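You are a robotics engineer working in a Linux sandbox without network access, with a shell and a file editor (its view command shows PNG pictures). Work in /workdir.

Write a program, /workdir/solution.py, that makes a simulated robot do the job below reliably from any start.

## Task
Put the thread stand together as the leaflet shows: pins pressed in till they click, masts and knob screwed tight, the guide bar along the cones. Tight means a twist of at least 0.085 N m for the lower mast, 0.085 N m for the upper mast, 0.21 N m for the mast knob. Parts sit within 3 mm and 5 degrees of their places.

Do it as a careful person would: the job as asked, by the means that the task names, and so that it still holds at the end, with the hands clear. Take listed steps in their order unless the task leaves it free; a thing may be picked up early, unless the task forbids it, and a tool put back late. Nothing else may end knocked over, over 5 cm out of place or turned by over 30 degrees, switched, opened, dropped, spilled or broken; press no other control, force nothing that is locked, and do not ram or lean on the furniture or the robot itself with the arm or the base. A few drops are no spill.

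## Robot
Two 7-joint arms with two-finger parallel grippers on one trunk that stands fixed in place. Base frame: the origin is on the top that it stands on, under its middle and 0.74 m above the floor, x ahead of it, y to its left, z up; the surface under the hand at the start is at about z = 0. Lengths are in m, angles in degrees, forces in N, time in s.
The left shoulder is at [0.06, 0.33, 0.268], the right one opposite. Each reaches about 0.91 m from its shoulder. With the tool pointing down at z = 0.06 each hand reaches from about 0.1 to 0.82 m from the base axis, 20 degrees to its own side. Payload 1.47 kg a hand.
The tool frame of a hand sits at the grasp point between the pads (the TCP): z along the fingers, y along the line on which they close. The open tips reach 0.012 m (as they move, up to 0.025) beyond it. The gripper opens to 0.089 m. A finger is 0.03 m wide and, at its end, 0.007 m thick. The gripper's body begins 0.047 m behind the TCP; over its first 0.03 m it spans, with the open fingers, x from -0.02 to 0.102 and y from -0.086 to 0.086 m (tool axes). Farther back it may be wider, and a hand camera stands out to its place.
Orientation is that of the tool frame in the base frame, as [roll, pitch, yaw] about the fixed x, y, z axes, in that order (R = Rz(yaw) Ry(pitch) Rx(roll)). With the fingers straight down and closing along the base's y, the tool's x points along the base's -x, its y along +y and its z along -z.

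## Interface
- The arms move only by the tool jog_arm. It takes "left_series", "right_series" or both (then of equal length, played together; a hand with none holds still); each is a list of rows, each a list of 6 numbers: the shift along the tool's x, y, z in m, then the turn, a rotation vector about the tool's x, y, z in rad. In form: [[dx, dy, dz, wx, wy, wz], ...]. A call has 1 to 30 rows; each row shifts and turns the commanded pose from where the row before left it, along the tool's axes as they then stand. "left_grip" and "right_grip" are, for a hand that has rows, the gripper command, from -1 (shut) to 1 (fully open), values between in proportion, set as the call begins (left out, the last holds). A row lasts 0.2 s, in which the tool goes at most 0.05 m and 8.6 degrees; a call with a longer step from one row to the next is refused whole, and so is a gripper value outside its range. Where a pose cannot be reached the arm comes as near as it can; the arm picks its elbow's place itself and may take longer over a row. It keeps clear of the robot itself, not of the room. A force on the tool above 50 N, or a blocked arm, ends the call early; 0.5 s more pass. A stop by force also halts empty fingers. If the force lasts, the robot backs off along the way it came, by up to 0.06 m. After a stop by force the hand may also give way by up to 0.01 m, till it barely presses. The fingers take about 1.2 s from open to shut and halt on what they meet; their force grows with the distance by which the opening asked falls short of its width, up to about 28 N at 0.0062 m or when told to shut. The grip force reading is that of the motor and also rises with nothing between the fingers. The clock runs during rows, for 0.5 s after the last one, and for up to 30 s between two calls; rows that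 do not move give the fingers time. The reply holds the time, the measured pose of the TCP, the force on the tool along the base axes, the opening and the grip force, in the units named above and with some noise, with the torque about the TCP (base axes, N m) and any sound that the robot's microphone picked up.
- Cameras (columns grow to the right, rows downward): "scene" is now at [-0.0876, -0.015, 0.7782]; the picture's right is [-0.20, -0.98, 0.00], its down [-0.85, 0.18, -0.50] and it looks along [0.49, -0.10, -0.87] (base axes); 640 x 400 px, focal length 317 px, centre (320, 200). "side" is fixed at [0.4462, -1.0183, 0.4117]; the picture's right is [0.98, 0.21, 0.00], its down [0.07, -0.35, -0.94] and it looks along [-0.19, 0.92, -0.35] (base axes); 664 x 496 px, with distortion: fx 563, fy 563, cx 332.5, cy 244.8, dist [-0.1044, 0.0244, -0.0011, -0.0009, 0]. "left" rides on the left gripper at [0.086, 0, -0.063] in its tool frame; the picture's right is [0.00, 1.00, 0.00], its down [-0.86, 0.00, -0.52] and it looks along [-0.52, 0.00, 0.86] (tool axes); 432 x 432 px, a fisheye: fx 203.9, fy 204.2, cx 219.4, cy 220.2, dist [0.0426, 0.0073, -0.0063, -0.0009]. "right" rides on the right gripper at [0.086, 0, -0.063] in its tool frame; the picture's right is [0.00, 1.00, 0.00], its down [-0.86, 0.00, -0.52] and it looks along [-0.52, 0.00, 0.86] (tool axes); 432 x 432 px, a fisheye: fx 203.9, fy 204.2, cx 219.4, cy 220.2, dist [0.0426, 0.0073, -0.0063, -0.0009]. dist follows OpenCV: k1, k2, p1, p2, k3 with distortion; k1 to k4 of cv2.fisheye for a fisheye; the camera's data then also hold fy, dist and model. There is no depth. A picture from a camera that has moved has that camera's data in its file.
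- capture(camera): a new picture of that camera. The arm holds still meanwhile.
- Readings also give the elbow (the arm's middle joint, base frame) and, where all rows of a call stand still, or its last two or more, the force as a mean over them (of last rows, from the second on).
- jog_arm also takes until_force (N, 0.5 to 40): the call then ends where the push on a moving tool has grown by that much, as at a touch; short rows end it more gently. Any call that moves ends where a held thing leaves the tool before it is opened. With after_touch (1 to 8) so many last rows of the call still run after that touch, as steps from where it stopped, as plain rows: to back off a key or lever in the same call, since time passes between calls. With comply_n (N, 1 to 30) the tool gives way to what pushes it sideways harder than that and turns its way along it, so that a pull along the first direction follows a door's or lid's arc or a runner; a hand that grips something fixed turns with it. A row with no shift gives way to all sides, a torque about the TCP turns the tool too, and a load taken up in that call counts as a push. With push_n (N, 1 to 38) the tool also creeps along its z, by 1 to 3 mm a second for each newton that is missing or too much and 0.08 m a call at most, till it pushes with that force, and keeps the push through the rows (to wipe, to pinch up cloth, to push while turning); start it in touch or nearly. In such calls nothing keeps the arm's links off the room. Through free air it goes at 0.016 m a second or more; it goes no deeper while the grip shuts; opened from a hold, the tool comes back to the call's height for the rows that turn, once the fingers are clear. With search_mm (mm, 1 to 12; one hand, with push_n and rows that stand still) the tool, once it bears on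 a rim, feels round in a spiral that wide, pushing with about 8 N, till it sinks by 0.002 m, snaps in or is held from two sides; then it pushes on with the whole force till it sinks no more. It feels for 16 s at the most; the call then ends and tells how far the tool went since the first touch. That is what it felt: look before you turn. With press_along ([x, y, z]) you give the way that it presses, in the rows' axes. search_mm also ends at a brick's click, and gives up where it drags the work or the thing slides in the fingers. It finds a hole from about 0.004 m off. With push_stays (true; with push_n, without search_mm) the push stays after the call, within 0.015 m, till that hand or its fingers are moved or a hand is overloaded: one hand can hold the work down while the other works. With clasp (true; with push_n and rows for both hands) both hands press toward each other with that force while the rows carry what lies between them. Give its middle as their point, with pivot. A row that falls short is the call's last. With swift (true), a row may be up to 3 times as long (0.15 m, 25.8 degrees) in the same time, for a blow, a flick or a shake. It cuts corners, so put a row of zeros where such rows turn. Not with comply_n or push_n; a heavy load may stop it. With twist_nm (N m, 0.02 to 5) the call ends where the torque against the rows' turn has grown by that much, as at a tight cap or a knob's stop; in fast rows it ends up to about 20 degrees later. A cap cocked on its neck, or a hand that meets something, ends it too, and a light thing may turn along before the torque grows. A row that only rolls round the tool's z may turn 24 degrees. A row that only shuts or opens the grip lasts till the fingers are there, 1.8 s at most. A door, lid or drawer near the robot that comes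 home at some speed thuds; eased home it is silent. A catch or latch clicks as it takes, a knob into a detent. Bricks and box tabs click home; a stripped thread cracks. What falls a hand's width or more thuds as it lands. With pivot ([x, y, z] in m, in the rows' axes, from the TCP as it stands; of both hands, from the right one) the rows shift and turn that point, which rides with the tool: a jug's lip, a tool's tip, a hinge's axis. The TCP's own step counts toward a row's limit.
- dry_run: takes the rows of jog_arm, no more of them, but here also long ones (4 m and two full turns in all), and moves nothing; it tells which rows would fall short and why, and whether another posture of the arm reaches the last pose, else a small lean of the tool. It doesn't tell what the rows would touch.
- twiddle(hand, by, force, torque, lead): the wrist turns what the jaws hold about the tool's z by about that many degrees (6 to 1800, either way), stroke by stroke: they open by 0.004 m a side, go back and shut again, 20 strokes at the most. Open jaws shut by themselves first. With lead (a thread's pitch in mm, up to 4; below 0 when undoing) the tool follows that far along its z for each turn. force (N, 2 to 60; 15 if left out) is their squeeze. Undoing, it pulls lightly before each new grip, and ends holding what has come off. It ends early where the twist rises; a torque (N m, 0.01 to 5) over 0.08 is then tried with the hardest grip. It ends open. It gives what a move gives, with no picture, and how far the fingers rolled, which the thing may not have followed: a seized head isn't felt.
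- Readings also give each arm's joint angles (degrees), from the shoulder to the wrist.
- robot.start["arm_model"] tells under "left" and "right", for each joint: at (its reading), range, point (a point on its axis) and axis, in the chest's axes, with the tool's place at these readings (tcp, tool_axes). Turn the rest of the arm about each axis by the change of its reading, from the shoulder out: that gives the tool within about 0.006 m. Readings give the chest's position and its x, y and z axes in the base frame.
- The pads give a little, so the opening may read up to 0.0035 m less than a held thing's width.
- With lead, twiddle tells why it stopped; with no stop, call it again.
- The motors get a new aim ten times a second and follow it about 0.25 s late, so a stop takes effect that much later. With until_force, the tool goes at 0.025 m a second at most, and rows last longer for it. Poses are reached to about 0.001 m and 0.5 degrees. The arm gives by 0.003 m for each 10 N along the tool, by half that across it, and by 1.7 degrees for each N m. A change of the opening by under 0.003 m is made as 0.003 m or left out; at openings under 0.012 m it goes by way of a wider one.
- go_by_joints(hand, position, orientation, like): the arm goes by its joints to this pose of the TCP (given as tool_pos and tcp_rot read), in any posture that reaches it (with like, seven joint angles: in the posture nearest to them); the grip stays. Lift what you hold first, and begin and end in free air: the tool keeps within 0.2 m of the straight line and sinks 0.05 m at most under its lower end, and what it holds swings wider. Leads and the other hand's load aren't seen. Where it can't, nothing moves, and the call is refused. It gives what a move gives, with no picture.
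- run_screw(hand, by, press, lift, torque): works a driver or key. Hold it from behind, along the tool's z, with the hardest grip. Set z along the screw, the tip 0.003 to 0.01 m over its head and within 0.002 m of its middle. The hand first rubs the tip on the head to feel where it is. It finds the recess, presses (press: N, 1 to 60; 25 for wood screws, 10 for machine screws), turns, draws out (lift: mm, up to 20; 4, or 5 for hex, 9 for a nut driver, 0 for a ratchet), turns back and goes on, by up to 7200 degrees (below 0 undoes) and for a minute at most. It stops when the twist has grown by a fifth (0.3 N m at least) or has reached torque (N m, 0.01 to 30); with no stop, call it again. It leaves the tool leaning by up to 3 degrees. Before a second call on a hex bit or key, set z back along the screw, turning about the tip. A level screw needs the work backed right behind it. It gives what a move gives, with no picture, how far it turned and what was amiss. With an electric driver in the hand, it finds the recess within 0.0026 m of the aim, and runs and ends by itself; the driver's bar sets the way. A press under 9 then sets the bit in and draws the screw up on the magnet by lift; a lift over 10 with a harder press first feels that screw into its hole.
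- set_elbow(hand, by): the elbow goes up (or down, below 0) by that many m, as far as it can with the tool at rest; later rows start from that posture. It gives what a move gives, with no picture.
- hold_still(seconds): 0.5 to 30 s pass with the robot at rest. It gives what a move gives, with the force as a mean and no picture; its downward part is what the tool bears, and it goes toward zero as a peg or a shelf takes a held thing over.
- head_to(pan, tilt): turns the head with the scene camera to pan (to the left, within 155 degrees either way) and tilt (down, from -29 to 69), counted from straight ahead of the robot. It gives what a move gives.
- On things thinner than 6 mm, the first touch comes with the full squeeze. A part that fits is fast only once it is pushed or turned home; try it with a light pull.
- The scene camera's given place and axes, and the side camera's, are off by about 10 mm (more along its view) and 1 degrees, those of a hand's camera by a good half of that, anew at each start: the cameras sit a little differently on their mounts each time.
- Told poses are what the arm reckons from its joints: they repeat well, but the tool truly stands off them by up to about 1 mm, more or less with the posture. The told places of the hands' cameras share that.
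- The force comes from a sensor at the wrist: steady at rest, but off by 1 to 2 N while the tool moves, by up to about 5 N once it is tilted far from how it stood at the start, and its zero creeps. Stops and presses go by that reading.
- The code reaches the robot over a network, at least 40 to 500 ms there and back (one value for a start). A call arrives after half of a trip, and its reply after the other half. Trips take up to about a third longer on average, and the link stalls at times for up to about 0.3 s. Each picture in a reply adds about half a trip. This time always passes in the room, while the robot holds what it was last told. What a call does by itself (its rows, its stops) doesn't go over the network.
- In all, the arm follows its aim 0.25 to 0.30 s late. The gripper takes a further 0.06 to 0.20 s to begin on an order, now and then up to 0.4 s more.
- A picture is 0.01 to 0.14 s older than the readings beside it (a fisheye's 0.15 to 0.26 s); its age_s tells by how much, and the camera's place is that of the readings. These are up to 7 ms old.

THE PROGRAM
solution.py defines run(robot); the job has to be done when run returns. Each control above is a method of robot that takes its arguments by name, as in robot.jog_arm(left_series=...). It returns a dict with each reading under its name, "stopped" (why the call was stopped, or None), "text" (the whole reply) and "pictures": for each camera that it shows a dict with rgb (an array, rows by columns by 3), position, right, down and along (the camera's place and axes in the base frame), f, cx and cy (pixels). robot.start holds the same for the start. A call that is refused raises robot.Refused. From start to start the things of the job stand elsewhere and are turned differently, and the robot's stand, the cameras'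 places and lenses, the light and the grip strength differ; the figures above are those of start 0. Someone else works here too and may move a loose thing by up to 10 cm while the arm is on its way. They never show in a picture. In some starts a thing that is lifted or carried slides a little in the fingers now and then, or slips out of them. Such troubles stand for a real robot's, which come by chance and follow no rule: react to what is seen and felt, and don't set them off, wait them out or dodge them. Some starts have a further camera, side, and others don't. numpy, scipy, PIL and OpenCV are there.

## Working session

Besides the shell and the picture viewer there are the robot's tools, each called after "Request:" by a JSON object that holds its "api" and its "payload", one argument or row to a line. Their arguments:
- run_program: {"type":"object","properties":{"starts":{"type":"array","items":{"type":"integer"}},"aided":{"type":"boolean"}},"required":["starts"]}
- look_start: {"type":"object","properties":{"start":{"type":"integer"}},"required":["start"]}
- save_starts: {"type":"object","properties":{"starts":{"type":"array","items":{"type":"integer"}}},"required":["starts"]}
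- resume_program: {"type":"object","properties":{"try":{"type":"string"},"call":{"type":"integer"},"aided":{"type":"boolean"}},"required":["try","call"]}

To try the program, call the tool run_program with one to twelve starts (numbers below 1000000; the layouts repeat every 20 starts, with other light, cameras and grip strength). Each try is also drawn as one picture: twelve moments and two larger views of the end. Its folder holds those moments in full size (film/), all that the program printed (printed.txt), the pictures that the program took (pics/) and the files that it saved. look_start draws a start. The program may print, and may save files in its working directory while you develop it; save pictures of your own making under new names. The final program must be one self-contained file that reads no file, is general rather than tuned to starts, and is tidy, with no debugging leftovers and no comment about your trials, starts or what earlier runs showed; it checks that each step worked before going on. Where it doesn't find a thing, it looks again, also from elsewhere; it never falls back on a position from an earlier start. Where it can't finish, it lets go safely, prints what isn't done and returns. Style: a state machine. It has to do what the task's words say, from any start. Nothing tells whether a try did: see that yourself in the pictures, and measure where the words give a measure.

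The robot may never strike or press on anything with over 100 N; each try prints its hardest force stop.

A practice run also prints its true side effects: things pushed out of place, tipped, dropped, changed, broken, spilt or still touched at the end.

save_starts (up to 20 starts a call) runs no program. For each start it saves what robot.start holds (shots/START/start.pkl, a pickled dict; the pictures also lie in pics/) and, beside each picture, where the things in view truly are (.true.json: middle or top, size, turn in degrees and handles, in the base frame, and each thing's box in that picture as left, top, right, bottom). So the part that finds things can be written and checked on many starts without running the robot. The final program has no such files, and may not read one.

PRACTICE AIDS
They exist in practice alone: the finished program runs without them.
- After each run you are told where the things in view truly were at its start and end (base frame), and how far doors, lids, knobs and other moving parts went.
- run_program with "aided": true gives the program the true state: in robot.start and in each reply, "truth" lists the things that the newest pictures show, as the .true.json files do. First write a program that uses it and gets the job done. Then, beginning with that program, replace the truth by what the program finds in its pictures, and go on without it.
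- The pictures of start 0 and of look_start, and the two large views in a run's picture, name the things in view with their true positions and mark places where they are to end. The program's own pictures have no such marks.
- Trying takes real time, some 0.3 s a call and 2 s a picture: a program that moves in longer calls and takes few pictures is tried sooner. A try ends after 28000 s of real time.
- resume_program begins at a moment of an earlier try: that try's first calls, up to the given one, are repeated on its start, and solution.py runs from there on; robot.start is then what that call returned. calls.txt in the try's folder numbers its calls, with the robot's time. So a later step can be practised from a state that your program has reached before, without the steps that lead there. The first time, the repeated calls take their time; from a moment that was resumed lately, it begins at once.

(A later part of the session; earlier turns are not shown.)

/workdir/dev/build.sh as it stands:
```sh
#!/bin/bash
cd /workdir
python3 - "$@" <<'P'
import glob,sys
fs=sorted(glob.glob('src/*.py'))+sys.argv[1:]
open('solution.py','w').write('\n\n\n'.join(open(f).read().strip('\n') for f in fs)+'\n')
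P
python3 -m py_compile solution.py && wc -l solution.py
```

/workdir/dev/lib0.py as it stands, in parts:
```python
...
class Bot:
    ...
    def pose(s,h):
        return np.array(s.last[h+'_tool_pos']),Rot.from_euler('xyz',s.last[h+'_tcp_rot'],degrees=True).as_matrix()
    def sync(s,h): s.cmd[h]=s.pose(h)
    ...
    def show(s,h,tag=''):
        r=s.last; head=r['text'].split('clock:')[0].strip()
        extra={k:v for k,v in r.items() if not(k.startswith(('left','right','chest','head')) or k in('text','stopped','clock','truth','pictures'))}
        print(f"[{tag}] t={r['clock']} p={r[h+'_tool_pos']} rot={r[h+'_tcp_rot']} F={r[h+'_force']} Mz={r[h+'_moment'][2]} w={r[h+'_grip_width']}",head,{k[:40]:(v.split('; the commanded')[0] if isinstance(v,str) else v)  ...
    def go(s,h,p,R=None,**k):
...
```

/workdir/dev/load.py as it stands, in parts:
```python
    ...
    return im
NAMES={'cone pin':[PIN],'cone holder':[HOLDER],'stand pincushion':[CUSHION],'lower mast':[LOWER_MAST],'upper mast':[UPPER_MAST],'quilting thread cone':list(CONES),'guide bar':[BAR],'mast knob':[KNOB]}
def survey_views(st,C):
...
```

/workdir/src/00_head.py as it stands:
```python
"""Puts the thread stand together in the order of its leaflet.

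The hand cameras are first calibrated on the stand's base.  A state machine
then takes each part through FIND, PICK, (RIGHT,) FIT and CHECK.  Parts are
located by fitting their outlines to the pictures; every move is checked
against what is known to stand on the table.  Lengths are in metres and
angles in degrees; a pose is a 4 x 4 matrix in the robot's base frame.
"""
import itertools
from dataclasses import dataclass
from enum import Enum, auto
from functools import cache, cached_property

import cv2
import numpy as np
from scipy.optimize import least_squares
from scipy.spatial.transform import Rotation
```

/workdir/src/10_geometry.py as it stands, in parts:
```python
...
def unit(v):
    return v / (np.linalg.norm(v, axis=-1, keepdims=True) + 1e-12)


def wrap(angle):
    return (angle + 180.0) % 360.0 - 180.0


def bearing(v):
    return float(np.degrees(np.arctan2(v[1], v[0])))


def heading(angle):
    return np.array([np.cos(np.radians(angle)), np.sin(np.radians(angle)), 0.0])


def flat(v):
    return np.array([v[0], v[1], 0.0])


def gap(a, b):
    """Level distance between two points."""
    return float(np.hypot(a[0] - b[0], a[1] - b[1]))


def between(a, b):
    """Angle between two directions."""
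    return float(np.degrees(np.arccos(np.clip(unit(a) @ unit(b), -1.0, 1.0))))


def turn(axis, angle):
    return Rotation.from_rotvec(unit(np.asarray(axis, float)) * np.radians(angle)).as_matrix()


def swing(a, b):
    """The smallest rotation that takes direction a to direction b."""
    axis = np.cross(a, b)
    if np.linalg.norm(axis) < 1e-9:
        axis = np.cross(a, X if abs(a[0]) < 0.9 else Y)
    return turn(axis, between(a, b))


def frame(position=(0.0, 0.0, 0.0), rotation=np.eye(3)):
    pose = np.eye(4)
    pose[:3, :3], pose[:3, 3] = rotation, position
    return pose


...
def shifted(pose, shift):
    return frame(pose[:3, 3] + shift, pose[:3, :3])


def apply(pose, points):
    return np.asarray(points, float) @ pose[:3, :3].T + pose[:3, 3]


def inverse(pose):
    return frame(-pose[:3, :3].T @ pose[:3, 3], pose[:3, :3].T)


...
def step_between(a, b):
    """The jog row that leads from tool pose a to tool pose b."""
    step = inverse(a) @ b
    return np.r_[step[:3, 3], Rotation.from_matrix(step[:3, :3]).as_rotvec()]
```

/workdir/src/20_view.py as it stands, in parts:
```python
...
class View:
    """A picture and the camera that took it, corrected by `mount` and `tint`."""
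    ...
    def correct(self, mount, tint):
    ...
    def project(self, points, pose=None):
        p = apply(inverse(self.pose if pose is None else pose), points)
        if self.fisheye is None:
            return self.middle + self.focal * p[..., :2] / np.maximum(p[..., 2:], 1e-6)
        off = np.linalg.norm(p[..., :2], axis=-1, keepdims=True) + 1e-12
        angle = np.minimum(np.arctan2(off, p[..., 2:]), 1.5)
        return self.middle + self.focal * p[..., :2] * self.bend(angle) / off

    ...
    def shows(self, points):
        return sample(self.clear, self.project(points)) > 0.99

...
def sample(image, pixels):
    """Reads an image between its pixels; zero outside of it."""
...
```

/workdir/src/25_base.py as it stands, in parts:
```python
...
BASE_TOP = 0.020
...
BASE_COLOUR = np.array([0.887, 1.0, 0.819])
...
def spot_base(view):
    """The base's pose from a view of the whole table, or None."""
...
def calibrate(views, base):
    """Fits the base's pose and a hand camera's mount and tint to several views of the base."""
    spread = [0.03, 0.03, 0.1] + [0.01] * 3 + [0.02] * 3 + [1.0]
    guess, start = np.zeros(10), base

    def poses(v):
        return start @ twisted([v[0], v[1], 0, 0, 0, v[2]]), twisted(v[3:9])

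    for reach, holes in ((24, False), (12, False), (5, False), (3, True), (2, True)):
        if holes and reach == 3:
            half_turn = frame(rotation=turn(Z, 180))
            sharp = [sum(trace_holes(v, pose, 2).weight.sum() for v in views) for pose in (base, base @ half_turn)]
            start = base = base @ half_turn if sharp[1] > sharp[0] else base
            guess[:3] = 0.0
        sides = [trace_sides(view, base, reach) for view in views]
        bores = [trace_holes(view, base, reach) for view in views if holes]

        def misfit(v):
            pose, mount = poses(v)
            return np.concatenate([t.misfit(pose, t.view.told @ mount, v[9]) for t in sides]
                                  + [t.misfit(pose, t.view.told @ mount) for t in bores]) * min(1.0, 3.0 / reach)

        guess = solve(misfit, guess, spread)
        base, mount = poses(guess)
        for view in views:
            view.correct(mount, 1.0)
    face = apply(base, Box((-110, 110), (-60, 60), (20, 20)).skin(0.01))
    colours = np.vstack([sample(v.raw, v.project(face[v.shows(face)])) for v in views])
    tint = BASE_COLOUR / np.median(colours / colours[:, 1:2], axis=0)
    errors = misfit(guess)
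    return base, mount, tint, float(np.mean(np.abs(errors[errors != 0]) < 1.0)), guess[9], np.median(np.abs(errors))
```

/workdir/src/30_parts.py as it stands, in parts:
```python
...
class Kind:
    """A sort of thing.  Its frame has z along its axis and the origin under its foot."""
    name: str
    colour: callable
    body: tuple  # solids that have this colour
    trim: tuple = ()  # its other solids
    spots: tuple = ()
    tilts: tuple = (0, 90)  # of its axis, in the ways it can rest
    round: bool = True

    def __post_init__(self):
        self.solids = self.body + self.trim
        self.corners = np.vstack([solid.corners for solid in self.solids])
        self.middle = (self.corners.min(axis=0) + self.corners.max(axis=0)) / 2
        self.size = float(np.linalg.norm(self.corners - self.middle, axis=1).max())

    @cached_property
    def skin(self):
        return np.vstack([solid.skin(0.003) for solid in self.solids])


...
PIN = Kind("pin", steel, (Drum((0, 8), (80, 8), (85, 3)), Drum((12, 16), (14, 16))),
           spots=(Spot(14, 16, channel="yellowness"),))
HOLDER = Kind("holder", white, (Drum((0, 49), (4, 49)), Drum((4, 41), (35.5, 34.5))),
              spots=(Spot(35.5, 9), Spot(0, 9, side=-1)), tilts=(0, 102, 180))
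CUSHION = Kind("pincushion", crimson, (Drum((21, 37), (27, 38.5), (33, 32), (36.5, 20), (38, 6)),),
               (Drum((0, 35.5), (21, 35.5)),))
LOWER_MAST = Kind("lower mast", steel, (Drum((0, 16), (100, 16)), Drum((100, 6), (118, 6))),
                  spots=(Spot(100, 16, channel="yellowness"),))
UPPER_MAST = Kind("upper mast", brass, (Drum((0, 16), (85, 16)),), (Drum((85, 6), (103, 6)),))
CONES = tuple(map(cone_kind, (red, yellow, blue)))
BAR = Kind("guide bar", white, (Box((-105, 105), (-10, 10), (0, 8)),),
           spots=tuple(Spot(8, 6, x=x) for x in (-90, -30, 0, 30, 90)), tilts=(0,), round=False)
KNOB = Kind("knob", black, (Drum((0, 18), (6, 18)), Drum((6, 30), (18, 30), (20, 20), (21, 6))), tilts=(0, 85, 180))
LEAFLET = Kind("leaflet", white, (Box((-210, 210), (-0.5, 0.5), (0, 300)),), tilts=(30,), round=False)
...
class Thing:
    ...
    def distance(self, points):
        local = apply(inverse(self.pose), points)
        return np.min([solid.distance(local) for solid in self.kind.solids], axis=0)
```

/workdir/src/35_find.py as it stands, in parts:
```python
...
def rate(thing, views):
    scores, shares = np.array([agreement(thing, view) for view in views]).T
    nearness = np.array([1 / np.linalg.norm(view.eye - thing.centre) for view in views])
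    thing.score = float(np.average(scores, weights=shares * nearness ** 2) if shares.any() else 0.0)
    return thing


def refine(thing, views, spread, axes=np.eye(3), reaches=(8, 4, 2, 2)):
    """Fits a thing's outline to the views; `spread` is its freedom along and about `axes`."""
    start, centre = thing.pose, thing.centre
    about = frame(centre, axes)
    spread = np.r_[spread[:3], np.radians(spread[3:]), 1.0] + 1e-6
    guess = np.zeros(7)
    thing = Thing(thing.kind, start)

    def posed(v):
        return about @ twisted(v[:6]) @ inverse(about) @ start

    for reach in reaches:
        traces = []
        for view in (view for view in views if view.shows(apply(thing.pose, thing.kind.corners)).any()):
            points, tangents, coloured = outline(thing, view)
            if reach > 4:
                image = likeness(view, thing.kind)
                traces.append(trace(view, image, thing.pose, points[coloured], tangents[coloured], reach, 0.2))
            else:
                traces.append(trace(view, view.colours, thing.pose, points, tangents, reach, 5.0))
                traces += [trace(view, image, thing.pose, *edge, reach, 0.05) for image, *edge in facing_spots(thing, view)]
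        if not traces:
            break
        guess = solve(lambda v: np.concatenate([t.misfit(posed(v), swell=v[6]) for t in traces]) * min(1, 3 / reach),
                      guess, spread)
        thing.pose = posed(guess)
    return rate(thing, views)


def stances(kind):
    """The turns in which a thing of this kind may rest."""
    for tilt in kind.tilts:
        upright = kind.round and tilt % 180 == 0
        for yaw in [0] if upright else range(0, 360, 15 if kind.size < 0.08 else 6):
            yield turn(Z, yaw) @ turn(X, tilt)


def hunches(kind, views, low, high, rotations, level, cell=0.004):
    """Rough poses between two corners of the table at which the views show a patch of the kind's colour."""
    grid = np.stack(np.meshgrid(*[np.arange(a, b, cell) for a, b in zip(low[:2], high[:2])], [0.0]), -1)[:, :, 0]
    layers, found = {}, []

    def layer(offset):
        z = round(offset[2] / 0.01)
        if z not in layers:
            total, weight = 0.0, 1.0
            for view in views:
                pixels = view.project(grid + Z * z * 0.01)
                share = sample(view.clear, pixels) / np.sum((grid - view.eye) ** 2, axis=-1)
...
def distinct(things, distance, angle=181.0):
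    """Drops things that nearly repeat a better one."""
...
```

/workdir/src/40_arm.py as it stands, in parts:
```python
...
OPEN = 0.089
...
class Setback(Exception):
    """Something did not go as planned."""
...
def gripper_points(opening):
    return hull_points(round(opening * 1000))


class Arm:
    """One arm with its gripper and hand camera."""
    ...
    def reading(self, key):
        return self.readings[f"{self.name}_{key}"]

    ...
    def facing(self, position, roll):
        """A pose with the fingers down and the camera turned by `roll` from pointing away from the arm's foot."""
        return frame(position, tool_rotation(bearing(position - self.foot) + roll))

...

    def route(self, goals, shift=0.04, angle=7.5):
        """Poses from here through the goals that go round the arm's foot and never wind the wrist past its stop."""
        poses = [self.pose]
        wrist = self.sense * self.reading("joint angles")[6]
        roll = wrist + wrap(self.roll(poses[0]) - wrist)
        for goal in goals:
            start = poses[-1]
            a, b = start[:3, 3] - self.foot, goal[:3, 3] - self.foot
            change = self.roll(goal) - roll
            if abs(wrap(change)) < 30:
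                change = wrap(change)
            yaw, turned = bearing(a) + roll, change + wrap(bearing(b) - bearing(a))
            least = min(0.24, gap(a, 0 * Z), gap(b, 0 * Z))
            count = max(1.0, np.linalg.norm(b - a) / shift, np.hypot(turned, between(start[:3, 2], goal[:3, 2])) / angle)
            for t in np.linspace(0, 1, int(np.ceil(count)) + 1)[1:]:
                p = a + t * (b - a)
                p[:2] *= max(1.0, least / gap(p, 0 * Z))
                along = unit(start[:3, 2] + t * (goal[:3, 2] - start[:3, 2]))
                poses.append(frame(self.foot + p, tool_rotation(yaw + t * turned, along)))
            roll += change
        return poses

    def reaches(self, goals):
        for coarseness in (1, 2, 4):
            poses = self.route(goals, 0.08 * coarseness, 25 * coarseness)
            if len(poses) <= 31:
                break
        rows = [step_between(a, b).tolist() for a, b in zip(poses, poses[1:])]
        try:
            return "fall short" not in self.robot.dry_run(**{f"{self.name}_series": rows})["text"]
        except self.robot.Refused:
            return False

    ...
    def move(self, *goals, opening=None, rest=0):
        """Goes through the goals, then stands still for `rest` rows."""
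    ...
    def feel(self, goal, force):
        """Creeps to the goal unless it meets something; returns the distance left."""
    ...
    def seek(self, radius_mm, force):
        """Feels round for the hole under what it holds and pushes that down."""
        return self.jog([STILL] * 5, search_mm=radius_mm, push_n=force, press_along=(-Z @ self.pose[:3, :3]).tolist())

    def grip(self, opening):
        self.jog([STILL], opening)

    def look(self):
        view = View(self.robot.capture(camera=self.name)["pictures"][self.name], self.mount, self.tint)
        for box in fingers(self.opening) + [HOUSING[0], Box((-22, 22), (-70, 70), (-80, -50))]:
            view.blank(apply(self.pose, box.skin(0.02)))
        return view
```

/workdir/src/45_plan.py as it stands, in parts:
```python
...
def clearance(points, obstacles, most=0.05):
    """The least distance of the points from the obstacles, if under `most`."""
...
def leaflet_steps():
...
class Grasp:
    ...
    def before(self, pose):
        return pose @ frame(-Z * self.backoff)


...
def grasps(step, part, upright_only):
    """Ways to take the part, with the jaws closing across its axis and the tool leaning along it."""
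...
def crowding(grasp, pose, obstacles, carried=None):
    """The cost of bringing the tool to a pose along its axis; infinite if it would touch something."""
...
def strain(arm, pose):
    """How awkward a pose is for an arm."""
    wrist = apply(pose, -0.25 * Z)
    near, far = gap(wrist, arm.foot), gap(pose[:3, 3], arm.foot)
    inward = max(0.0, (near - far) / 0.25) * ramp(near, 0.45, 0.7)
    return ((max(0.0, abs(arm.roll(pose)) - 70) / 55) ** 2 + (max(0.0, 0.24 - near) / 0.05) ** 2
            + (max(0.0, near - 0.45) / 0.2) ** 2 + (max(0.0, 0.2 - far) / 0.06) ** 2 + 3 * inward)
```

View /workdir/pics/m.png

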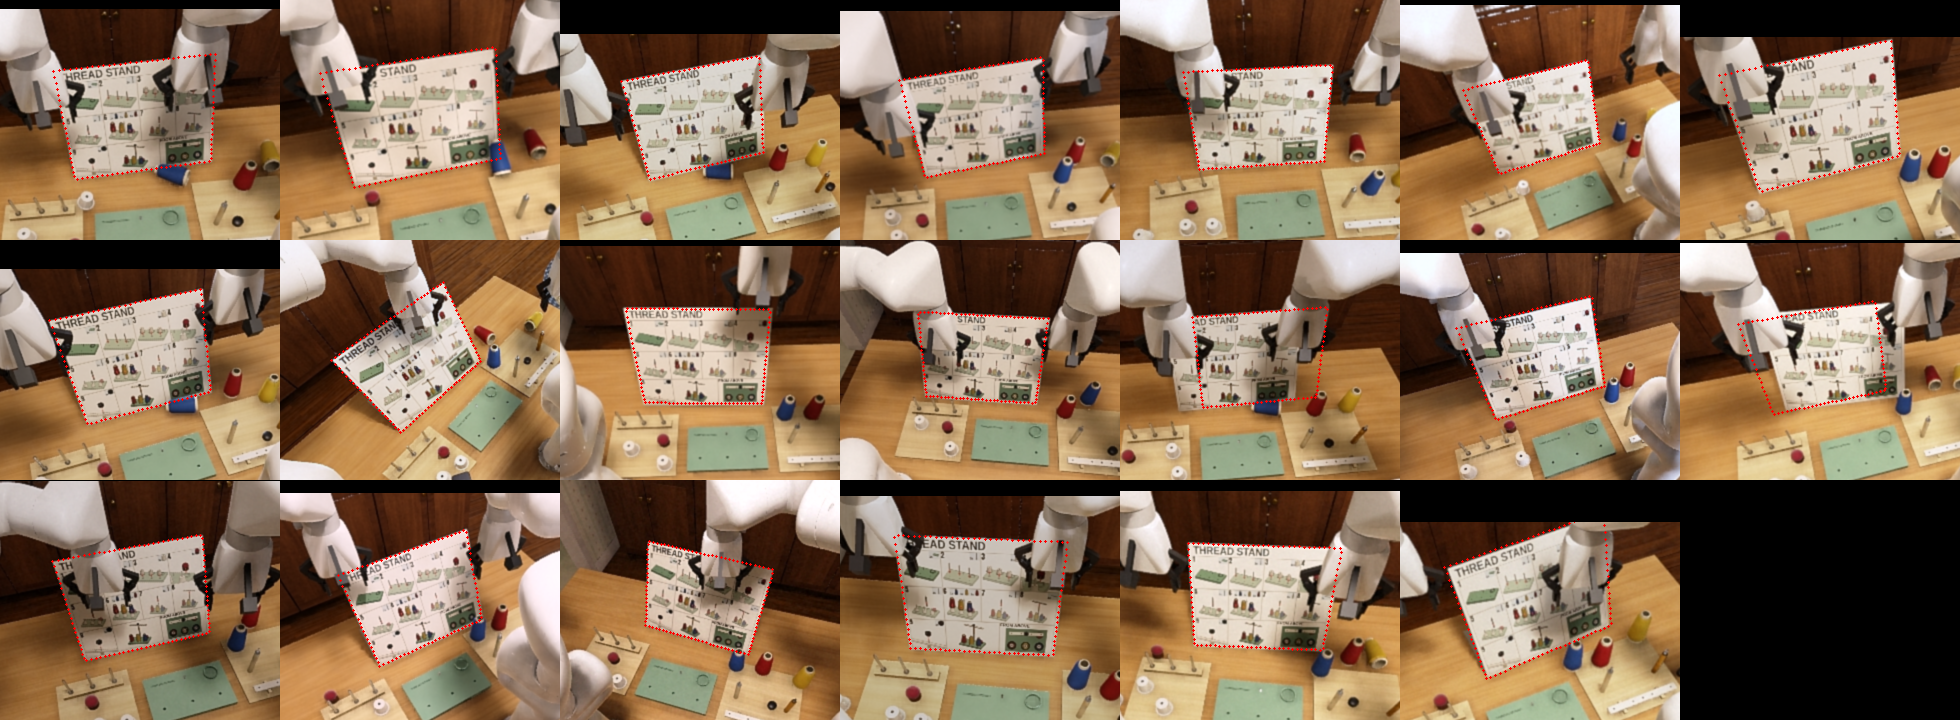

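```bash
cd /workdir && python3 - <<'E'
s=open('src/25_base.py').read()
a=s.index('    face = apply(base'); 
s=s[:a]+'''    errors = misfit(guess)
    return base, mount, float(np.mean(np.abs(errors[errors != 0]) < 1.0))


def colour_cast(views, base):
    """The channel gains that give the base its proper green."""
    face = apply(base, Box((-100, 100), (-50, 50), (20, 20)).skin(0.01))
    colours = np.vstack([sample(view.raw, view.project(face[view.shows(face)])) for view in views]) + 1.0
    return BASE_COLOUR / np.median(colours / colours[:, 1:2], axis=0)
'''
s=s.replace("((24, False), (12, False)","((40, False), (20, False), (10, False)").replace("a hand camera's mount and tint to several views of the base.","a hand camera's mount to views of the base; also gives the share that fits.")
open('src/25_base.py','w').write(s)

s=open('src/30_parts.py').read()
s=s.replace('''    round: bool = True

''','''    levels: tuple = (0.0, 0.008)  # heights at which it may stand upright
    round: bool = True

''').replace('''channel="yellowness"),))
HOLDER''','''channel="yellowness"),), levels=(0.010,))
HOLDER''').replace("tilts=(0,), round=False)","tilts=(0,), levels=(0.0, 0.008, 0.018), round=False)")
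open('src/30_parts.py','w').write(s)

s=open('src/35_find.py').read()
a=s.index('def stances'); b=s.index('def hunches')
s=s[:a]+s[b:]
s=s.replace("    thing = Thing(thing.kind, start)\n","    thing = Thing(thing.kind, start, views=tuple(views))\n")
s=s.replace('''def hunches(kind, views, low, high, rotations, level, cell=0.004):
    """Rough poses between two corners of the table at which the views show a patch of the kind's colour."""
    grid = np.stack(np.meshgrid(*[np.arange(a, b, cell) for a, b in zip(low[:2], high[:2])], [0.0]), -1)[:, :, 0]
''','''def hunches(kind, views, centre, reach, rotations, level, cell):
    """Rough poses round a spot of the table at which the views show a patch of the kind's colour."""
    grid = np.stack(np.meshgrid(*[np.arange(c - reach, c + reach, cell) for c in centre[:2]], [0.0]), -1)[:, :, 0]
''')
s+='''

def settle(thing, views, reaches=(4, 2, 2)):
    """Fits a loose thing, and sets it quite upright on its support if it is nearly so."""
    kind = thing.kind
    give = 1.0 if kind.colour in (steel, brass) and thing.tilt < 30 or not kind.round else 12.0
    thing = refine(thing, views, [0.006, 0.006, 0.005, give, give, 10.0], reaches=reaches)
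    if thing.tilt > (5.0 if kind.size > 0.03 else 9.0):
        return thing
    pose = frame(thing.pose[:3, 3], swing(thing.pose[:3, 2], Z) @ thing.pose[:3, :3])
    pose[:2, 3] += (thing.centre - Thing(kind, pose).centre)[:2]
    level = min((*kind.levels, BASE_TOP), key=lambda z: abs(z - pose[2, 3]))
    if abs(level - pose[2, 3]) < 0.004:
        pose[2, 3] = level
    return refine(Thing(kind, pose), views, [0.003, 0.003, 0, 0, 0, 3.0 * (not kind.round)], reaches=(2, 2))


def search(kind, views, centre, reach, level, tilts, free):
    """Things of a kind round a spot, the likeliest first; `free` tells where one could be."""
    found, thin = [], kind.colour in (steel, brass)
    for tilt in tilts:
        yaws = [0] if kind.round and tilt % 180 == 0 else range(0, 360 if kind.round else 180, 6 if thin or kind is BAR else 15)
        rough = hunches(kind, views, centre, reach, [turn(Z, yaw) @ turn(X, tilt) for yaw in yaws], level,
                        0.002 if thin and not tilt else 0.004)
        for thing in distinct(list(filter(free, rough[:400])), 0.012 if thin else 0.02, 40)[:16 if thin else 6]:
            found.append(settle(thing, views, (4, 2, 2) if thin else (8, 4, 2, 2)))
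    for thing in found:
        thing.score -= 0.06 * (thing.tilt > 25) + 20 * max(0.0, -thing.bottom - 0.004)
    return distinct(list(filter(free, found)), 0.025)


def spot_leaflet(view, base):
    """The leaflet behind the base, from a view of the whole table, or None."""
    rotations = [base[:3, :3] @ turn(Z, yaw) @ turn(X, 30) for yaw in range(-30, 31, 5)]
    rough = distinct(hunches(LEAFLET, [view], apply(base, -0.28 * Y), 0.3, rotations, 0.0, 0.008), 0.02)
    fitted = [refine(thing, [view], [0.02, 0.02, 0, 0, 0, 4], reaches=(12, 8, 6, 6)) for thing in rough[:8]]
    return max((thing for thing in fitted if thing.score > 0.5), key=lambda thing: thing.score, default=None)
'''
open('src/35_find.py','w').write(s)

s=open('src/40_arm.py').read()
s=s.replace('''    def route(self, goals, shift=0.04, angle=7.5):
        """Poses from here through the goals that go round the arm's foot and never wind the wrist past its stop."""
        poses = [self.pose]
        wrist = self.sense * self.reading("joint angles")[6]
        roll = wrist + wrap(self.roll(poses[0]) - wrist)
''','''    def route(self, goals, shift=0.04, angle=7.5, start=None):
        """Poses through the goals that go round the arm's foot and never wind the wrist past its stop."""
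        poses = [self.pose if start is None else start]
        wrist = self.sense * self.reading("joint angles")[6] if start is None else 0.0
        roll = wrist + wrap(self.roll(poses[0]) - wrist)
''')
open('src/40_arm.py','w').write(s)
E
cat > src/50_cell.py <<'E'
# ---------------------------------------------------------------- the table and the moves over it

LIKELY = 0.55  # a thing that scores this much is taken to be there
CRUISE = 0.135  # over every loose part


class Table:
    """What is known to stand on the table, and the moves and looks that keep clear of it."""

    def __init__(self, robot):
        self.robot = robot
        readings = dict(robot.start)
        self.arms = [Arm(robot, name, readings) for name in ("right", "left")]
        self.out = list(self.arms)  # the arms that are not parked
        self.robot_parts = [Thing(COLUMN, frame(arm.foot)) for arm in self.arms] + [Thing(POST, frame(-0.03 * X))]
        self.base = np.eye(4)
        self.leaflet = Thing(UNSEEN, np.eye(4))
        self.fixtures, self.loose, self.fitted = [], [], []

    def obstacles(self, but=None):
        things = [self.leaflet] + self.robot_parts + self.fixtures + self.loose + self.fitted
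        return [thing for thing in things if thing is not but]

    def way(self, arm, start, goal, points, but=None):
        """Waypoints for the tool, with these points riding on it, that pass over everything between."""
        near = step_between(start, goal)
        if np.linalg.norm(near[:3]) < 0.02 and np.linalg.norm(near[3:]) < 0.2:
            return [goal]
        obstacles = [thing for thing in self.obstacles(but) if thing not in self.robot_parts]
        for floor in (CRUISE, 0.16, 0.2, 0.25, 0.3):
            up, over = (shifted(pose, Z * max(0.0, floor - apply(pose, points)[:, 2].min())) for pose in (start, goal))
            swept = np.vstack([apply(pose, points) for pose in arm.route([over], 0.02, 12, up)])
            if clearance(swept, obstacles, 0.015) >= 0.015 and swept[:, 2].min() > floor - 0.02:
                break
        return [up, over, goal]

    def free_way(self, arm, goal):
        return self.way(arm, arm.pose, goal, gripper_points(OPEN))

    def park(self, arm):
        for angle in (55, 35, 75):
            way = self.free_way(arm, arm.facing(arm.foot + 0.3 * heading(angle * arm.side) + 0.33 * Z, 0))
            if arm.reaches(way):
                break
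        arm.move(*way)
        self.out.remove(arm)

    def make_room(self, arm):
        """Parks the other arm."""
        for other in [other for other in self.out if other is not arm]:
            self.park(other)
        self.out = [arm]

    def look_at(self, arm, point, roll):
        """A view from about this point, or None if the arm cannot get there."""
        self.make_room(arm)
        outward = flat(point - arm.foot)
        for push, lift in itertools.product((0.0, 0.06), (0.0, 0.05, 0.12)):
            pose = arm.facing(point + unit(outward) * (max(0.0, 0.2 - gap(point, arm.foot)) + push) + lift * Z, roll)
            way = self.free_way(arm, pose)
            if clearance(apply(pose, gripper_points(OPEN)), self.obstacles()) > 0.02 and arm.reaches(way):
                arm.move(*way, opening=OPEN, rest=2)
                return arm.look()
        return None

    def look_round(self, arm, shots):
        """Views for (point, roll) pairs, taken in the order that is nearest for the wrist."""
        if abs(shots[-1][1] - arm.roll(arm.pose)) < abs(shots[0][1] - arm.roll(arm.pose)):
            shots = shots[::-1]
        return [view for view in (self.look_at(arm, *shot) for shot in shots) if view]

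    def overview(self):
        """Finds the base and the leaflet, roughly, with the head camera."""
        for head in (None, (0, 62), (-25, 55), (25, 55), (0, 45)):
            if head:
                self.robot.head_to(pan=head[0], tilt=head[1])
            view = View(self.robot.capture(camera="scene")["pictures"]["scene"])
            base = spot_base(view)
            if base is not None:
                view.correct(np.eye(4), colour_cast([view], base))
                leaflet = spot_leaflet(view, base)
                if leaflet:
                    self.base, self.leaflet = base, Thing(EASEL, leaflet.pose)
                    return
        raise Setback("the base and the leaflet are not in sight")

    def calibrate(self, arm):
        """Calibrates an arm's camera on the base; returns the views."""
        centre, views = flat(self.base[:3, 3]), []
        for rolls in ((-105, -35, 35, 105), (70, 0, -70)):
            views += self.look_round(arm, [(centre - 0.03 * heading(bearing(centre - arm.foot) + roll) + Z * z, roll)
                                           for roll, z in zip(rolls, itertools.cycle((0.22, 0.165)))])
            if len(views) < 3:
                continue
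            base, mount, share = calibrate(views, self.base)
            if share > 0.65:
                arm.base, arm.mount, arm.tint = base, mount, colour_cast(views, base)
                for view in views:
                    view.correct(arm.mount, arm.tint)
                self.leaflet.pose = base @ inverse(self.base) @ self.leaflet.pose if not self.fixtures else self.leaflet.pose
                self.base, self.fixtures = base, [Thing(STAND, base)]
                return views
        raise Setback(f"the {arm.name} camera does not make out the base")

    def place_leaflet(self, views):
        sheet = refine(Thing(LEAFLET, self.leaflet.pose), views, [0.015, 0.015, 0, 0, 0, 3], reaches=(12, 8, 5, 2, 2))
        if sheet.score > 0.4:
            self.leaflet = Thing(EASEL, sheet.pose)

    def could_be(self, thing):
        """Whether there is room for a thing where it seems to be."""
        sideways, ahead, _ = apply(inverse(self.leaflet.pose), flat(thing.centre))
        if abs(sideways) < 0.21 and ahead < 0:
            return False
        core = thing.centre + (apply(thing.pose, thing.kind.corners[::5]) - thing.centre) * 0.4
        others = self.robot_parts + self.fitted + self.loose
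        return all(np.mean(other.distance(core) < 0.002) < 0.3 for other in others
                   if gap(other.centre, thing.centre) < other.kind.size + thing.kind.size)

    def spot(self, kind, views, centre, reach, tilts):
        """Likely things of a kind round a spot that are not known yet, the best first."""
        found = search(kind, views, centre, reach, np.mean(kind.levels[-2:]), tilts, self.could_be)
        if self.fitted and gap(centre, self.base[:3, 3]) < reach + 0.1:
            found += search(kind, views, self.base[:3, 3], 0.15, BASE_TOP, tilts, self.could_be)
        return [thing for thing in distinct(found, 0.025) if thing.score > LIKELY]

    def survey(self):
        """Calibrates both cameras and notes what lies on either side of the base."""
        for arm in self.arms[::-1]:
            self.park(arm)
        self.overview()
        views = []
        for arm, spots in zip(self.arms, (((-0.24, -0.03), (-0.38, -0.1)), ((0.24, -0.05), (0.34, 0.05)))):
            views += self.calibrate(arm)
            self.place_leaflet(views)
            near, far = (apply(self.base, (*spot, 0.2)) for spot in spots)
            views += self.look_round(arm, [(near, roll) for roll in (-100, 0, 100)])
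            views += self.look_round(arm, [(far + 0.04 * Z, roll) for roll in (-60, 60)])
        self.place_leaflet(views)
        for kind, count, side in ((HOLDER, 3, 1), (CUSHION, 1, 1), *((cone, 1, -1) for cone in CONES), (BAR, 1, -1),
                                  (UPPER_MAST, 1, -1), (KNOB, 1, -1), (PIN, 3, 1), (LOWER_MAST, 1, -1)):
            centre = apply(self.base, (0.3 * side, -0.03, 0))
            nearest = sorted(views, key=lambda view: gap(view.eye, centre))[:7]
            tilts = kind.tilts[:1 if kind.colour in (steel, brass) else None]
            self.loose += self.spot(kind, nearest, centre, 0.3, tilts)[:count]
        for thing in self.loose:
            if thing.kind is PIN:
                self.fixtures.append(Thing(RACK, frame(thing.pose[:3, 3], self.base[:3, :3])))
            if thing.kind is BAR:
                self.fixtures.append(Thing(RESTS, thing.pose))

    def arm_for(self, point):
        """The arm that is best placed to look at a point."""
        return min(self.arms, key=lambda arm: abs(gap(point, arm.foot) - 0.33) - 0.15 * (arm in self.out))

    def study(self, kind, point, height=0.165):
        """Looks at a spot from three sides; returns the likeliest new thing of the kind there, or None."""
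        arm = self.arm_for(point)
        views = self.look_round(arm, [(flat(point) + Z * height, roll) for roll in (-100, 0, 100)])
        found = self.spot(kind, views, point, height * 0.9, kind.tilts) if len(views) > 1 else []
        return found[0] if found else None

    def hunt(self, kind, point):
        """Looks for a thing at a point first, then all over the table."""
        spots = [apply(self.base, (x, y, 0)) for x in (-0.5, -0.25, 0.0, 0.25, 0.5) for y in (-0.15, 0.1)]
        for spot, height in [(point, 0.165)] + [(spot, 0.26) for spot in sorted(spots, key=lambda p: gap(p, point))]:
            thing = self.study(kind, spot, height)
            if thing and (height > 0.2 or gap(thing.centre, spot) > 0.06):
                thing = self.study(kind, thing.centre)
            if thing:
                return thing
        return None
E
cat > src/60_job.py <<'E'
# ---------------------------------------------------------------- the job

class State(Enum):
    SURVEY = auto()  # calibrate the cameras and note where things are
    NEXT = auto()  # take up the leaflet's next step
    FIND = auto()  # have a part for it in sight
    PLAN = auto()  # choose an arm and a grasp
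    PICK = auto()
    CARRY = auto()
    FIT = auto()  # put the part on or in
    FASTEN = auto()  # press or screw it home
    CHECK = auto()  # let go and look
    RECOVER = auto()  # after a setback
    REVIEW = auto()  # look over the finished stand
    STOP = auto()


class Job:
    TRIES = 6  # setbacks allowed in one step
    HOVER = 0.04  # a carried part waits this far over what takes it, in case it has slid

    def __init__(self, robot):
        self.robot, self.table, self.steps = robot, Table(robot), leaflet_steps()
        self.step = self.arm = self.grasp = self.place = self.trouble = None
        self.part = None  # the thing that the step is about
        self.last_seen = None  # where to look for it first
        self.holding = False
        self.setbacks = 0

    def run(self):
        state = State.SURVEY
        while state is not State.STOP:
            try:
                state = getattr(self, state.name.lower())()
            except (Setback, self.robot.Refused) as trouble:
                self.trouble, self.setbacks = trouble, self.setbacks + 1
                hopeless = self.step is None or self.setbacks > self.TRIES + 2
                state = State.STOP if hopeless else State.RECOVER
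        self.finish()

    # -- the held part

    def held(self):
        return Thing(self.step.kind, self.arm.pose @ self.grasp.hold)

    def foot_height(self):
        return self.held().pose[2, 3]

    def over_seat(self, height):
        """The tool pose that has the held part upright over its seat, its foot at this height."""
        seat, part = self.step.seat(self.arm.base, height), (self.place @ self.grasp.hold)[:3, :3]
        rotation = swing(part[:, 2], Z) @ part
        if not self.step.kind.round:
            rotation = turn(Z, wrap(2 * (bearing(seat[:3, 0]) - bearing(rotation[:, 0]))) / 2) @ rotation
        return frame(seat[:3, 3], rotation) @ inverse(self.grasp.hold)

    def load(self, grasp):
        """The points of the gripper and of a part in it, also as it hangs after a slide."""
        part = apply(grasp.hold, self.step.kind.skin[::7])
        return np.vstack([gripper_points(grasp.width), part, part + 0.02 * Z])

    def still_held(self):
        if self.arm.opening < 0.6 * self.grasp.width:
            raise Setback("the part is not in the hand")

    def look_in_hand(self):
        """Corrects the grasp by what the hand camera shows of the held part."""
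        view, tool, expected = self.arm.look(), self.arm.pose, self.held()
        slides = [way * length for way in (tool[:3, 2], -Z)[:1 + (self.grasp.lean > 5)]
                  for length in np.arange(-0.004, 0.04, 0.002)]
        guesses = [rate(Thing(expected.kind, shifted(expected.pose, slide)), [view]) for slide in slides]
        best = max(guesses, key=lambda thing: thing.score - 3 * np.linalg.norm(thing.centre - expected.centre))
        seen = refine(best, [view], [0.0015, 0.0003, 0.003, 0.2, 1.5, 0.2], tool[:3, :3], (3, 2, 2))
        if seen.score > 0.4:
            self.grasp.hold = inverse(tool) @ seen.pose

    def on_seat(self, thing):
        """Whether a thing stands in its place, though perhaps not home."""
        seat = self.step.seat(self.table.base, self.step.rests)
        return gap(thing.pose[:3, 3], seat[:3, 3]) < 0.004 and thing.tilt < 8 and thing.pose[2, 3] < seat[2, 3] + 0.003

    # -- the states

    def survey(self):
        self.table.survey()
        return State.NEXT

    def next(self):
        self.step = next((step for step in self.steps if not step.done), None)
        if self.step is None:
            return State.REVIEW
        self.setbacks = 0
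        seat = self.step.seat(self.table.base, 0.0)[:3, 3]
        known = [thing for thing in self.table.loose if thing.kind is self.step.kind]
        self.part = min(known, key=lambda thing: gap(thing.centre, seat) - thing.score, default=None)
        self.last_seen = self.part.centre if self.part else seat
        if self.part and self.part.tilt < 25 and self.part.kind is not KNOB:
            return State.PLAN
        return State.FIND

    def find(self):
        self.table.loose = [thing for thing in self.table.loose if thing is not self.part]
        self.part = self.table.hunt(self.step.kind, self.last_seen)
        if self.part is None:
            self.trouble = f"no {self.step.kind.name} is to be seen"
            return State.STOP
        self.table.loose.append(self.part)
        self.last_seen = self.part.centre
        return State.PLAN

    def placings(self, arm, grasp, obstacles):
        """(cost, tool pose) for putting the part on its seat with this grasp, the best first."""
        if self.on_seat(self.part):
            return [(0.0, grasp.pose)]
        seat = self.step.seat(arm.base, self.step.rests)
        poses = [seat @ frame(rotation=turn(Z, yaw)) @ inverse(grasp.hold)
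                 for yaw in range(0, 360, 15 if self.step.kind.round else 180)]
        options = [(crowding(grasp, pose, obstacles) + strain(arm, pose)
                    + abs(arm.roll(pose) - arm.roll(grasp.pose)) / 400, pose) for pose in poses]
        return sorted((option for option in options if option[0] < np.inf), key=lambda option: option[0])

    def plan(self):
        table, part = self.table, self.part
        obstacles = table.obstacles(but=part)
        options = [(grasp.cost + strain(arm, grasp.pose) + 1.5 * (arm not in table.out), arm, grasp)
                   for grasp in grasps(self.step, part, self.on_seat(part)) for arm in table.arms]
        queue, refused, count = [], [], itertools.count()
        for cost, arm, grasp in options:
            heapq.heappush(queue, (cost, next(count), "crowding", arm, grasp, None))
        while queue and len(refused) < 40:
            cost, _, stage, arm, grasp, place = heapq.heappop(queue)
            if stage == "crowding":
                cost += crowding(grasp, grasp.pose, obstacles)
                if cost < np.inf:
                    heapq.heappush(queue, (cost, next(count), "placing", arm, grasp, None))
            elif stage == "placing":
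                for more, place in self.placings(arm, grasp, obstacles)[:6:2]:
                    heapq.heappush(queue, (cost + more, next(count), "reach", arm, grasp, place))
            elif not any(arm is other and alike(pose, old) for other, old in refused for pose in (grasp.pose, place)):
                table.make_room(arm)
                there = table.free_way(arm, grasp.before(grasp.pose)) + [grasp.pose]
                onward = table.way(arm, grasp.pose, shifted(place, 0.06 * Z), self.load(grasp), part) + [place]
                if arm.reaches(there + onward):
                    self.arm, self.grasp, self.place = arm, grasp, place
                    return State.PICK
                refused.append((arm, place if arm.reaches(there) else grasp.pose))
        raise Setback(f"there is no way to take the {part.kind.name}")

    def pick(self):
        table, arm, grasp = self.table, self.arm, self.grasp
        arm.move(*table.free_way(arm, grasp.before(grasp.pose)), opening=grasp.opening, rest=2)
        view = arm.look()
        slide = [0.004, 0.004, 0, 0, 0, 3.0 * (self.part.tilt > 30 or not self.part.kind.round)]
        seen = refine(self.part, [view], slide, reaches=(5, 3, 2))
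        if seen.score < LIKELY - 0.1 or gap(seen.centre, self.part.centre) > 0.006:
            raise Setback("the part is not where it was")
        seen = refine(settle(self.part, self.part.views + (view,)), [view], np.divide(slide, 3), reaches=(3, 2))
        shift = swing(self.part.pose[:3, 2], seen.pose[:3, 2]) if seen.kind.round else seen.pose[:3, :3] @ self.part.pose[:3, :3].T
        pose = frame(seen.centre, shift @ self.part.pose[:3, :3]) @ frame(-seen.kind.middle)
        grasp.pose = pose @ inverse(grasp.hold)
        arm.move(grasp.pose @ frame(Z * (0.022 - grasp.backoff)))
        if arm.feel(grasp.pose, 6.0) > 0.006:
            raise Setback("something is in the fingers' way")
        grasp.hold = inverse(arm.pose) @ pose
        arm.grip(0.0)
        self.holding = True
        if abs(arm.opening - grasp.width) > 0.005:
            raise Setback("the fingers closed on something else")
        if self.on_seat(self.part):
            return State.FASTEN
        arm.move(shifted(arm.pose, 0.02 * Z))
        return State.CARRY

    def carry(self):
        goal = self.over_seat(self.step.meets + self.HOVER)
        self.arm.move(*self.table.way(self.arm, self.arm.pose, goal, self.load(self.grasp), self.part), rest=2)
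        self.still_held()
        self.look_in_hand()
        return State.FIT

    def fit(self):
        arm, step = self.arm, self.step
        entered = max(step.meets - 0.008, step.rests - 0.002)
        arm.move(self.over_seat(step.meets + 0.008))
        if step.kind is PIN:
            arm.feel(self.over_seat(step.meets - 0.003), 2.0)
            return State.FASTEN
        arm.feel(self.over_seat(entered), 3.0)
        if self.foot_height() > max(entered, step.rests) + 0.0018:
            arm.seek(5, 9)
        if self.foot_height() > step.rests + 0.001:
            arm.feel(self.over_seat(step.rests - 0.003), 6.0)
        self.still_held()
        if self.foot_height() > step.rests + 0.003:
            raise Setback("the part does not go on")
        return State.FASTEN if step.needs_force and self.grasp.lean < 10 else State.CHECK

    def fasten(self):
        arm, step = self.arm, self.step
        if step.kind is PIN:
            reply = arm.seek(5, 38)
            if "snap" not in str(reply.get("heard")):
                raise Setback("the pin did not click")
            return State.CHECK
        rolled = 0.0
        while rolled < 360 * (step.rests - step.home) / 0.001 + 1500:
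            reply = self.robot.twiddle(hand=arm.name, by=1800, force=25, torque=step.torque, lead=1)
            arm.readings.update(reply)
            self.holding = False
            if "twist" in str(reply["stopped"]):
                return State.CHECK
            rolled += 1000
        raise Setback("the thread does not tighten")

    def let_go(self):
        self.arm.grip(self.grasp.opening)
        self.holding = False
        self.arm.move(self.grasp.before(self.arm.pose), rest=2)

    def check(self):
        table, arm, step = self.table, self.arm, self.step
        self.let_go()
        fastened = not step.needs_force or self.grasp.lean < 10
        home = Thing(step.kind, step.seat(arm.base, step.home if fastened else step.rests))
        seen = refine(home, [arm.look()], [0.001, 0.001, 0.004, 1, 1, 3 * (not step.kind.round)], reaches=(5, 3, 2))
        self.last_seen = home.centre
        if seen.score < LIKELY - 0.1 or np.linalg.norm(seen.centre - home.centre) > 0.003:
            raise Setback("the part is not in its place")
        table.loose.remove(self.part)
        if not fastened:
            self.part = Thing(step.kind, home.pose, seen.score, seen.views)
            table.loose.append(self.part)
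            return State.PLAN
        step.done, step.part = True, home
        table.fitted.append(home)
        return State.NEXT

    def recover(self):
        arm = self.arm
        if self.holding and arm.opening > 0.6 * self.grasp.width:
            arm.move(shifted(arm.pose, 0.03 * Z))
            if self.setbacks % 3 and self.setbacks <= self.TRIES:
                return State.CARRY
            arm.move(*self.table.way(arm, arm.pose, shifted(self.grasp.pose, 0.04 * Z), self.load(self.grasp), self.part))
            arm.feel(shifted(self.grasp.pose, -0.003 * Z), 3.0)
            self.let_go()
        elif self.holding:
            self.holding, self.last_seen = False, arm.pose[:3, 3]
        elif arm and arm.pose[2, 3] < 0.3:
            arm.move(arm.pose @ frame(-0.04 * Z))
        return State.FIND if self.setbacks <= self.TRIES else State.STOP

    def review(self):
        return State.STOP

    def finish(self):
        """Takes the hands away and tells what is left to do."""
        try:
            for arm in list(self.table.out):
                self.table.park(arm)
        except (Setback, self.robot.Refused):
            pass
        left = [step.name for step in self.steps if not step.done]
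        print(f"Not done: {', '.join(left)} ({self.trouble})" if left else "The thread stand is together.")


def alike(a, b):
    """Whether two tool poses are much the same."""
    step = step_between(a, b)
    return np.linalg.norm(step[:3]) < 0.04 and np.linalg.norm(step[3:]) < 0.33


def run(robot):
    Job(robot).run()
E
sed -i 's/^import itertools/import heapq\nimport itertools/' src/00_head.py
cat > dev/spy.py <<'E'
import pickle as _pk, time as _tm, traceback as _tb
_run = run
_CFG = dict(stop_after=None, survey_only=False)
try: exec(open('/workdir/dev/cfg.py').read())
except FileNotFoundError: pass
def run(robot):
    log = open('log.txt', 'w'); rec = dict(pics=[], states=[]); t0 = _tm.time(); S = dict(clock=0., truth=robot.start.get('truth'), state='')
    def P(*a): print('%6.1f' % S['clock'], *a, file=log, flush=True)
    mm = lambda v: np.round(np.asarray(v, float) * 1000, 1).tolist()
    names = {'pin': 'cone pin', 'holder': 'cone holder', 'pincushion': 'stand pincushion', 'knob': 'mast knob'}
    def versus(th):
        nm = names.get(th.kind.name, 'quilting thread cone' if 'cone' in th.kind.name else th.kind.name)
        c = [t for t in (S['truth'] or []) if t['name'] == nm]
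        s = '%s %.2f at %s tilt %.0f' % (th.kind.name, th.score, mm(th.centre), th.tilt)
        if c:
            t = min(c, key=lambda t: np.linalg.norm(th.centre - t['centre'])); s += ' ERR %s truetilt %s' % (mm(th.centre - t['centre']), t['tilt'])
        return s
    class Proxy:
        start = robot.start; Refused = robot.Refused
        def __getattr__(s, name):
            def call(**k):
                try: r = getattr(robot, name)(**k)
                except robot.Refused as e: P('   REFUSED', name, str(e)[:200]); raise
                S['clock'] = r.get('clock') or S['clock']; S['n'] = S.get('n', 0) + (name != 'dry_run')
                if name == 'capture':
                    S['truth'] = r.get('truth') or S['truth']; p = dict(r['pictures'][k['camera']]); arm = [a for a in job.table.arms if a.name == k['camera']]
                    p.update(cam=k['camera'], truth=r.get('truth'), state=S['state'], step=job.step and job.step.name, clock=S['clock'])
                    if arm: p.update(tool=arm[0].pose, opening=arm[0].opening, hold=job.grasp and job.grasp.hold.copy(), part=job.part and job.part.pose.copy())
                    rec['pics'].append(p); P('   pic', len(rec['pics']) - 1, k['camera'], 'call', S['n'])
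                elif name == 'dry_run':
                    if 'fall short' in r['text']: P('   dry:', r['text'][:150].replace('hand would fall short', '').replace('\n', ' '))
                else:
                    h = k.get('hand') or ('left' if 'left_series' in k else 'right'); o = {a: (b if not isinstance(b, list) else len(b)) for a, b in k.items() if a != 'hand'}
                    x = {a[:30]: str(b)[:60] for a, b in r.items() if not (a.startswith(('left', 'right', 'chest', 'head')) or a in ('text', 'clock', 'truth', 'pictures')) and b is not None}
                    if name != 'head_to' and (x or len(o) > 1): P('   ', name[:3], h[0], ' '.join('%s=%s' % (a.split('_')[-1], round(b, 2)) for a, b in o.items()), '->', mm(r[h + '_tool_pos']), 'F', r[h + '_force'], 'w', r[h + '_grip_width'], 'q7', r[h + '_joint angles'][6], x or '', ('foot %.1f' % (1000 * (frame(r[h + '_tool_pos'], Rotation.from_euler('xyz', r[h + '_tcp_rot'], True).as_matrix()) @ job.grasp.hold)[2, 3])) if job.holding else '')
                return r
            return call
    job = Job(Proxy())
    def hook(name):
        f = getattr(job, name)
        def g():
            S['state'] = name; t = _tm.process_time()
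            P(name.upper(), job.step.name if job.step else '', 'call', S.get('n', 0))
            try: r = f()
            except Setback as e: P('  SETBACK', e); S.setdefault('sb', []).append('%s/%s: %s' % (job.step and job.step.name, name, str(e)[:40])); raise
            if name == 'survey':
                for a in job.table.arms: P('  base', a.name, mm(a.base[:2, 3]), round(bearing(a.base[:3, 0]), 2), 'mount', mm(a.mount[:3, 3]))
                S['truth'] = list({(t['name'], tuple(t['centre'])): t for p in rec['pics'] for t in p['truth'] or []}.values())
                for th in job.table.loose: P('  ', versus(th))
                if _CFG['survey_only']: return State.STOP
            if name == 'find' and job.part: P('  found', versus(job.part))
            if name == 'plan': P('  plan %s lean %.0f slant %.0f roll %.0f->%.0f w %.1f cost %.2f cpu %.1f' % (job.arm.name, job.grasp.lean, between(job.grasp.pose[:3, 2], -Z), job.arm.roll(job.grasp.pose), job.arm.roll(job.place), job.grasp.width * 1000, job.grasp.cost, _tm.process_time() - t))
            if name == 'next' and job.step and job.step.name == _CFG['stop_after']: return State.STOP
            return r
        setattr(job, name, g)
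    for st in State:
        if st is not State.STOP: hook(st.name.lower())
    _refine = globals()['refine']
    def spy_refine(th, views, *a, **k):
        r = _refine(th, views, *a, **k)
        import sys
        if sys._getframe(1).f_code.co_name in ('pick', 'look_in_hand', 'check', 'review', 'sight', 'inspect'): P('   fit:', versus(r), 'moved', mm(r.centre - th.centre))
        return r
    globals()['refine'] = spy_refine
    try:
        if 'script' in _CFG: _CFG['script'](job, P)
        else: job.run()
    except Exception: P(_tb.format_exc()); print(_tb.format_exc()[-400:])
    finally:
        rec['cal'] = {a.name: (a.base, a.mount, a.tint) for a in job.table.arms}; rec['leaflet'] = job.table.leaflet.pose
        _pk.dump(rec, open('rec.pkl', 'wb')); print('sim %.0f real %.0f cpu %.0f' % (S['clock'], _tm.time() - t0, _tm.process_time()), S.get('sb', ''))
E
echo "_CFG.update(stop_after='lower mast')" > dev/cfg.py; dev/build.sh dev/spy.py
```

```text
1481 solution.py
```

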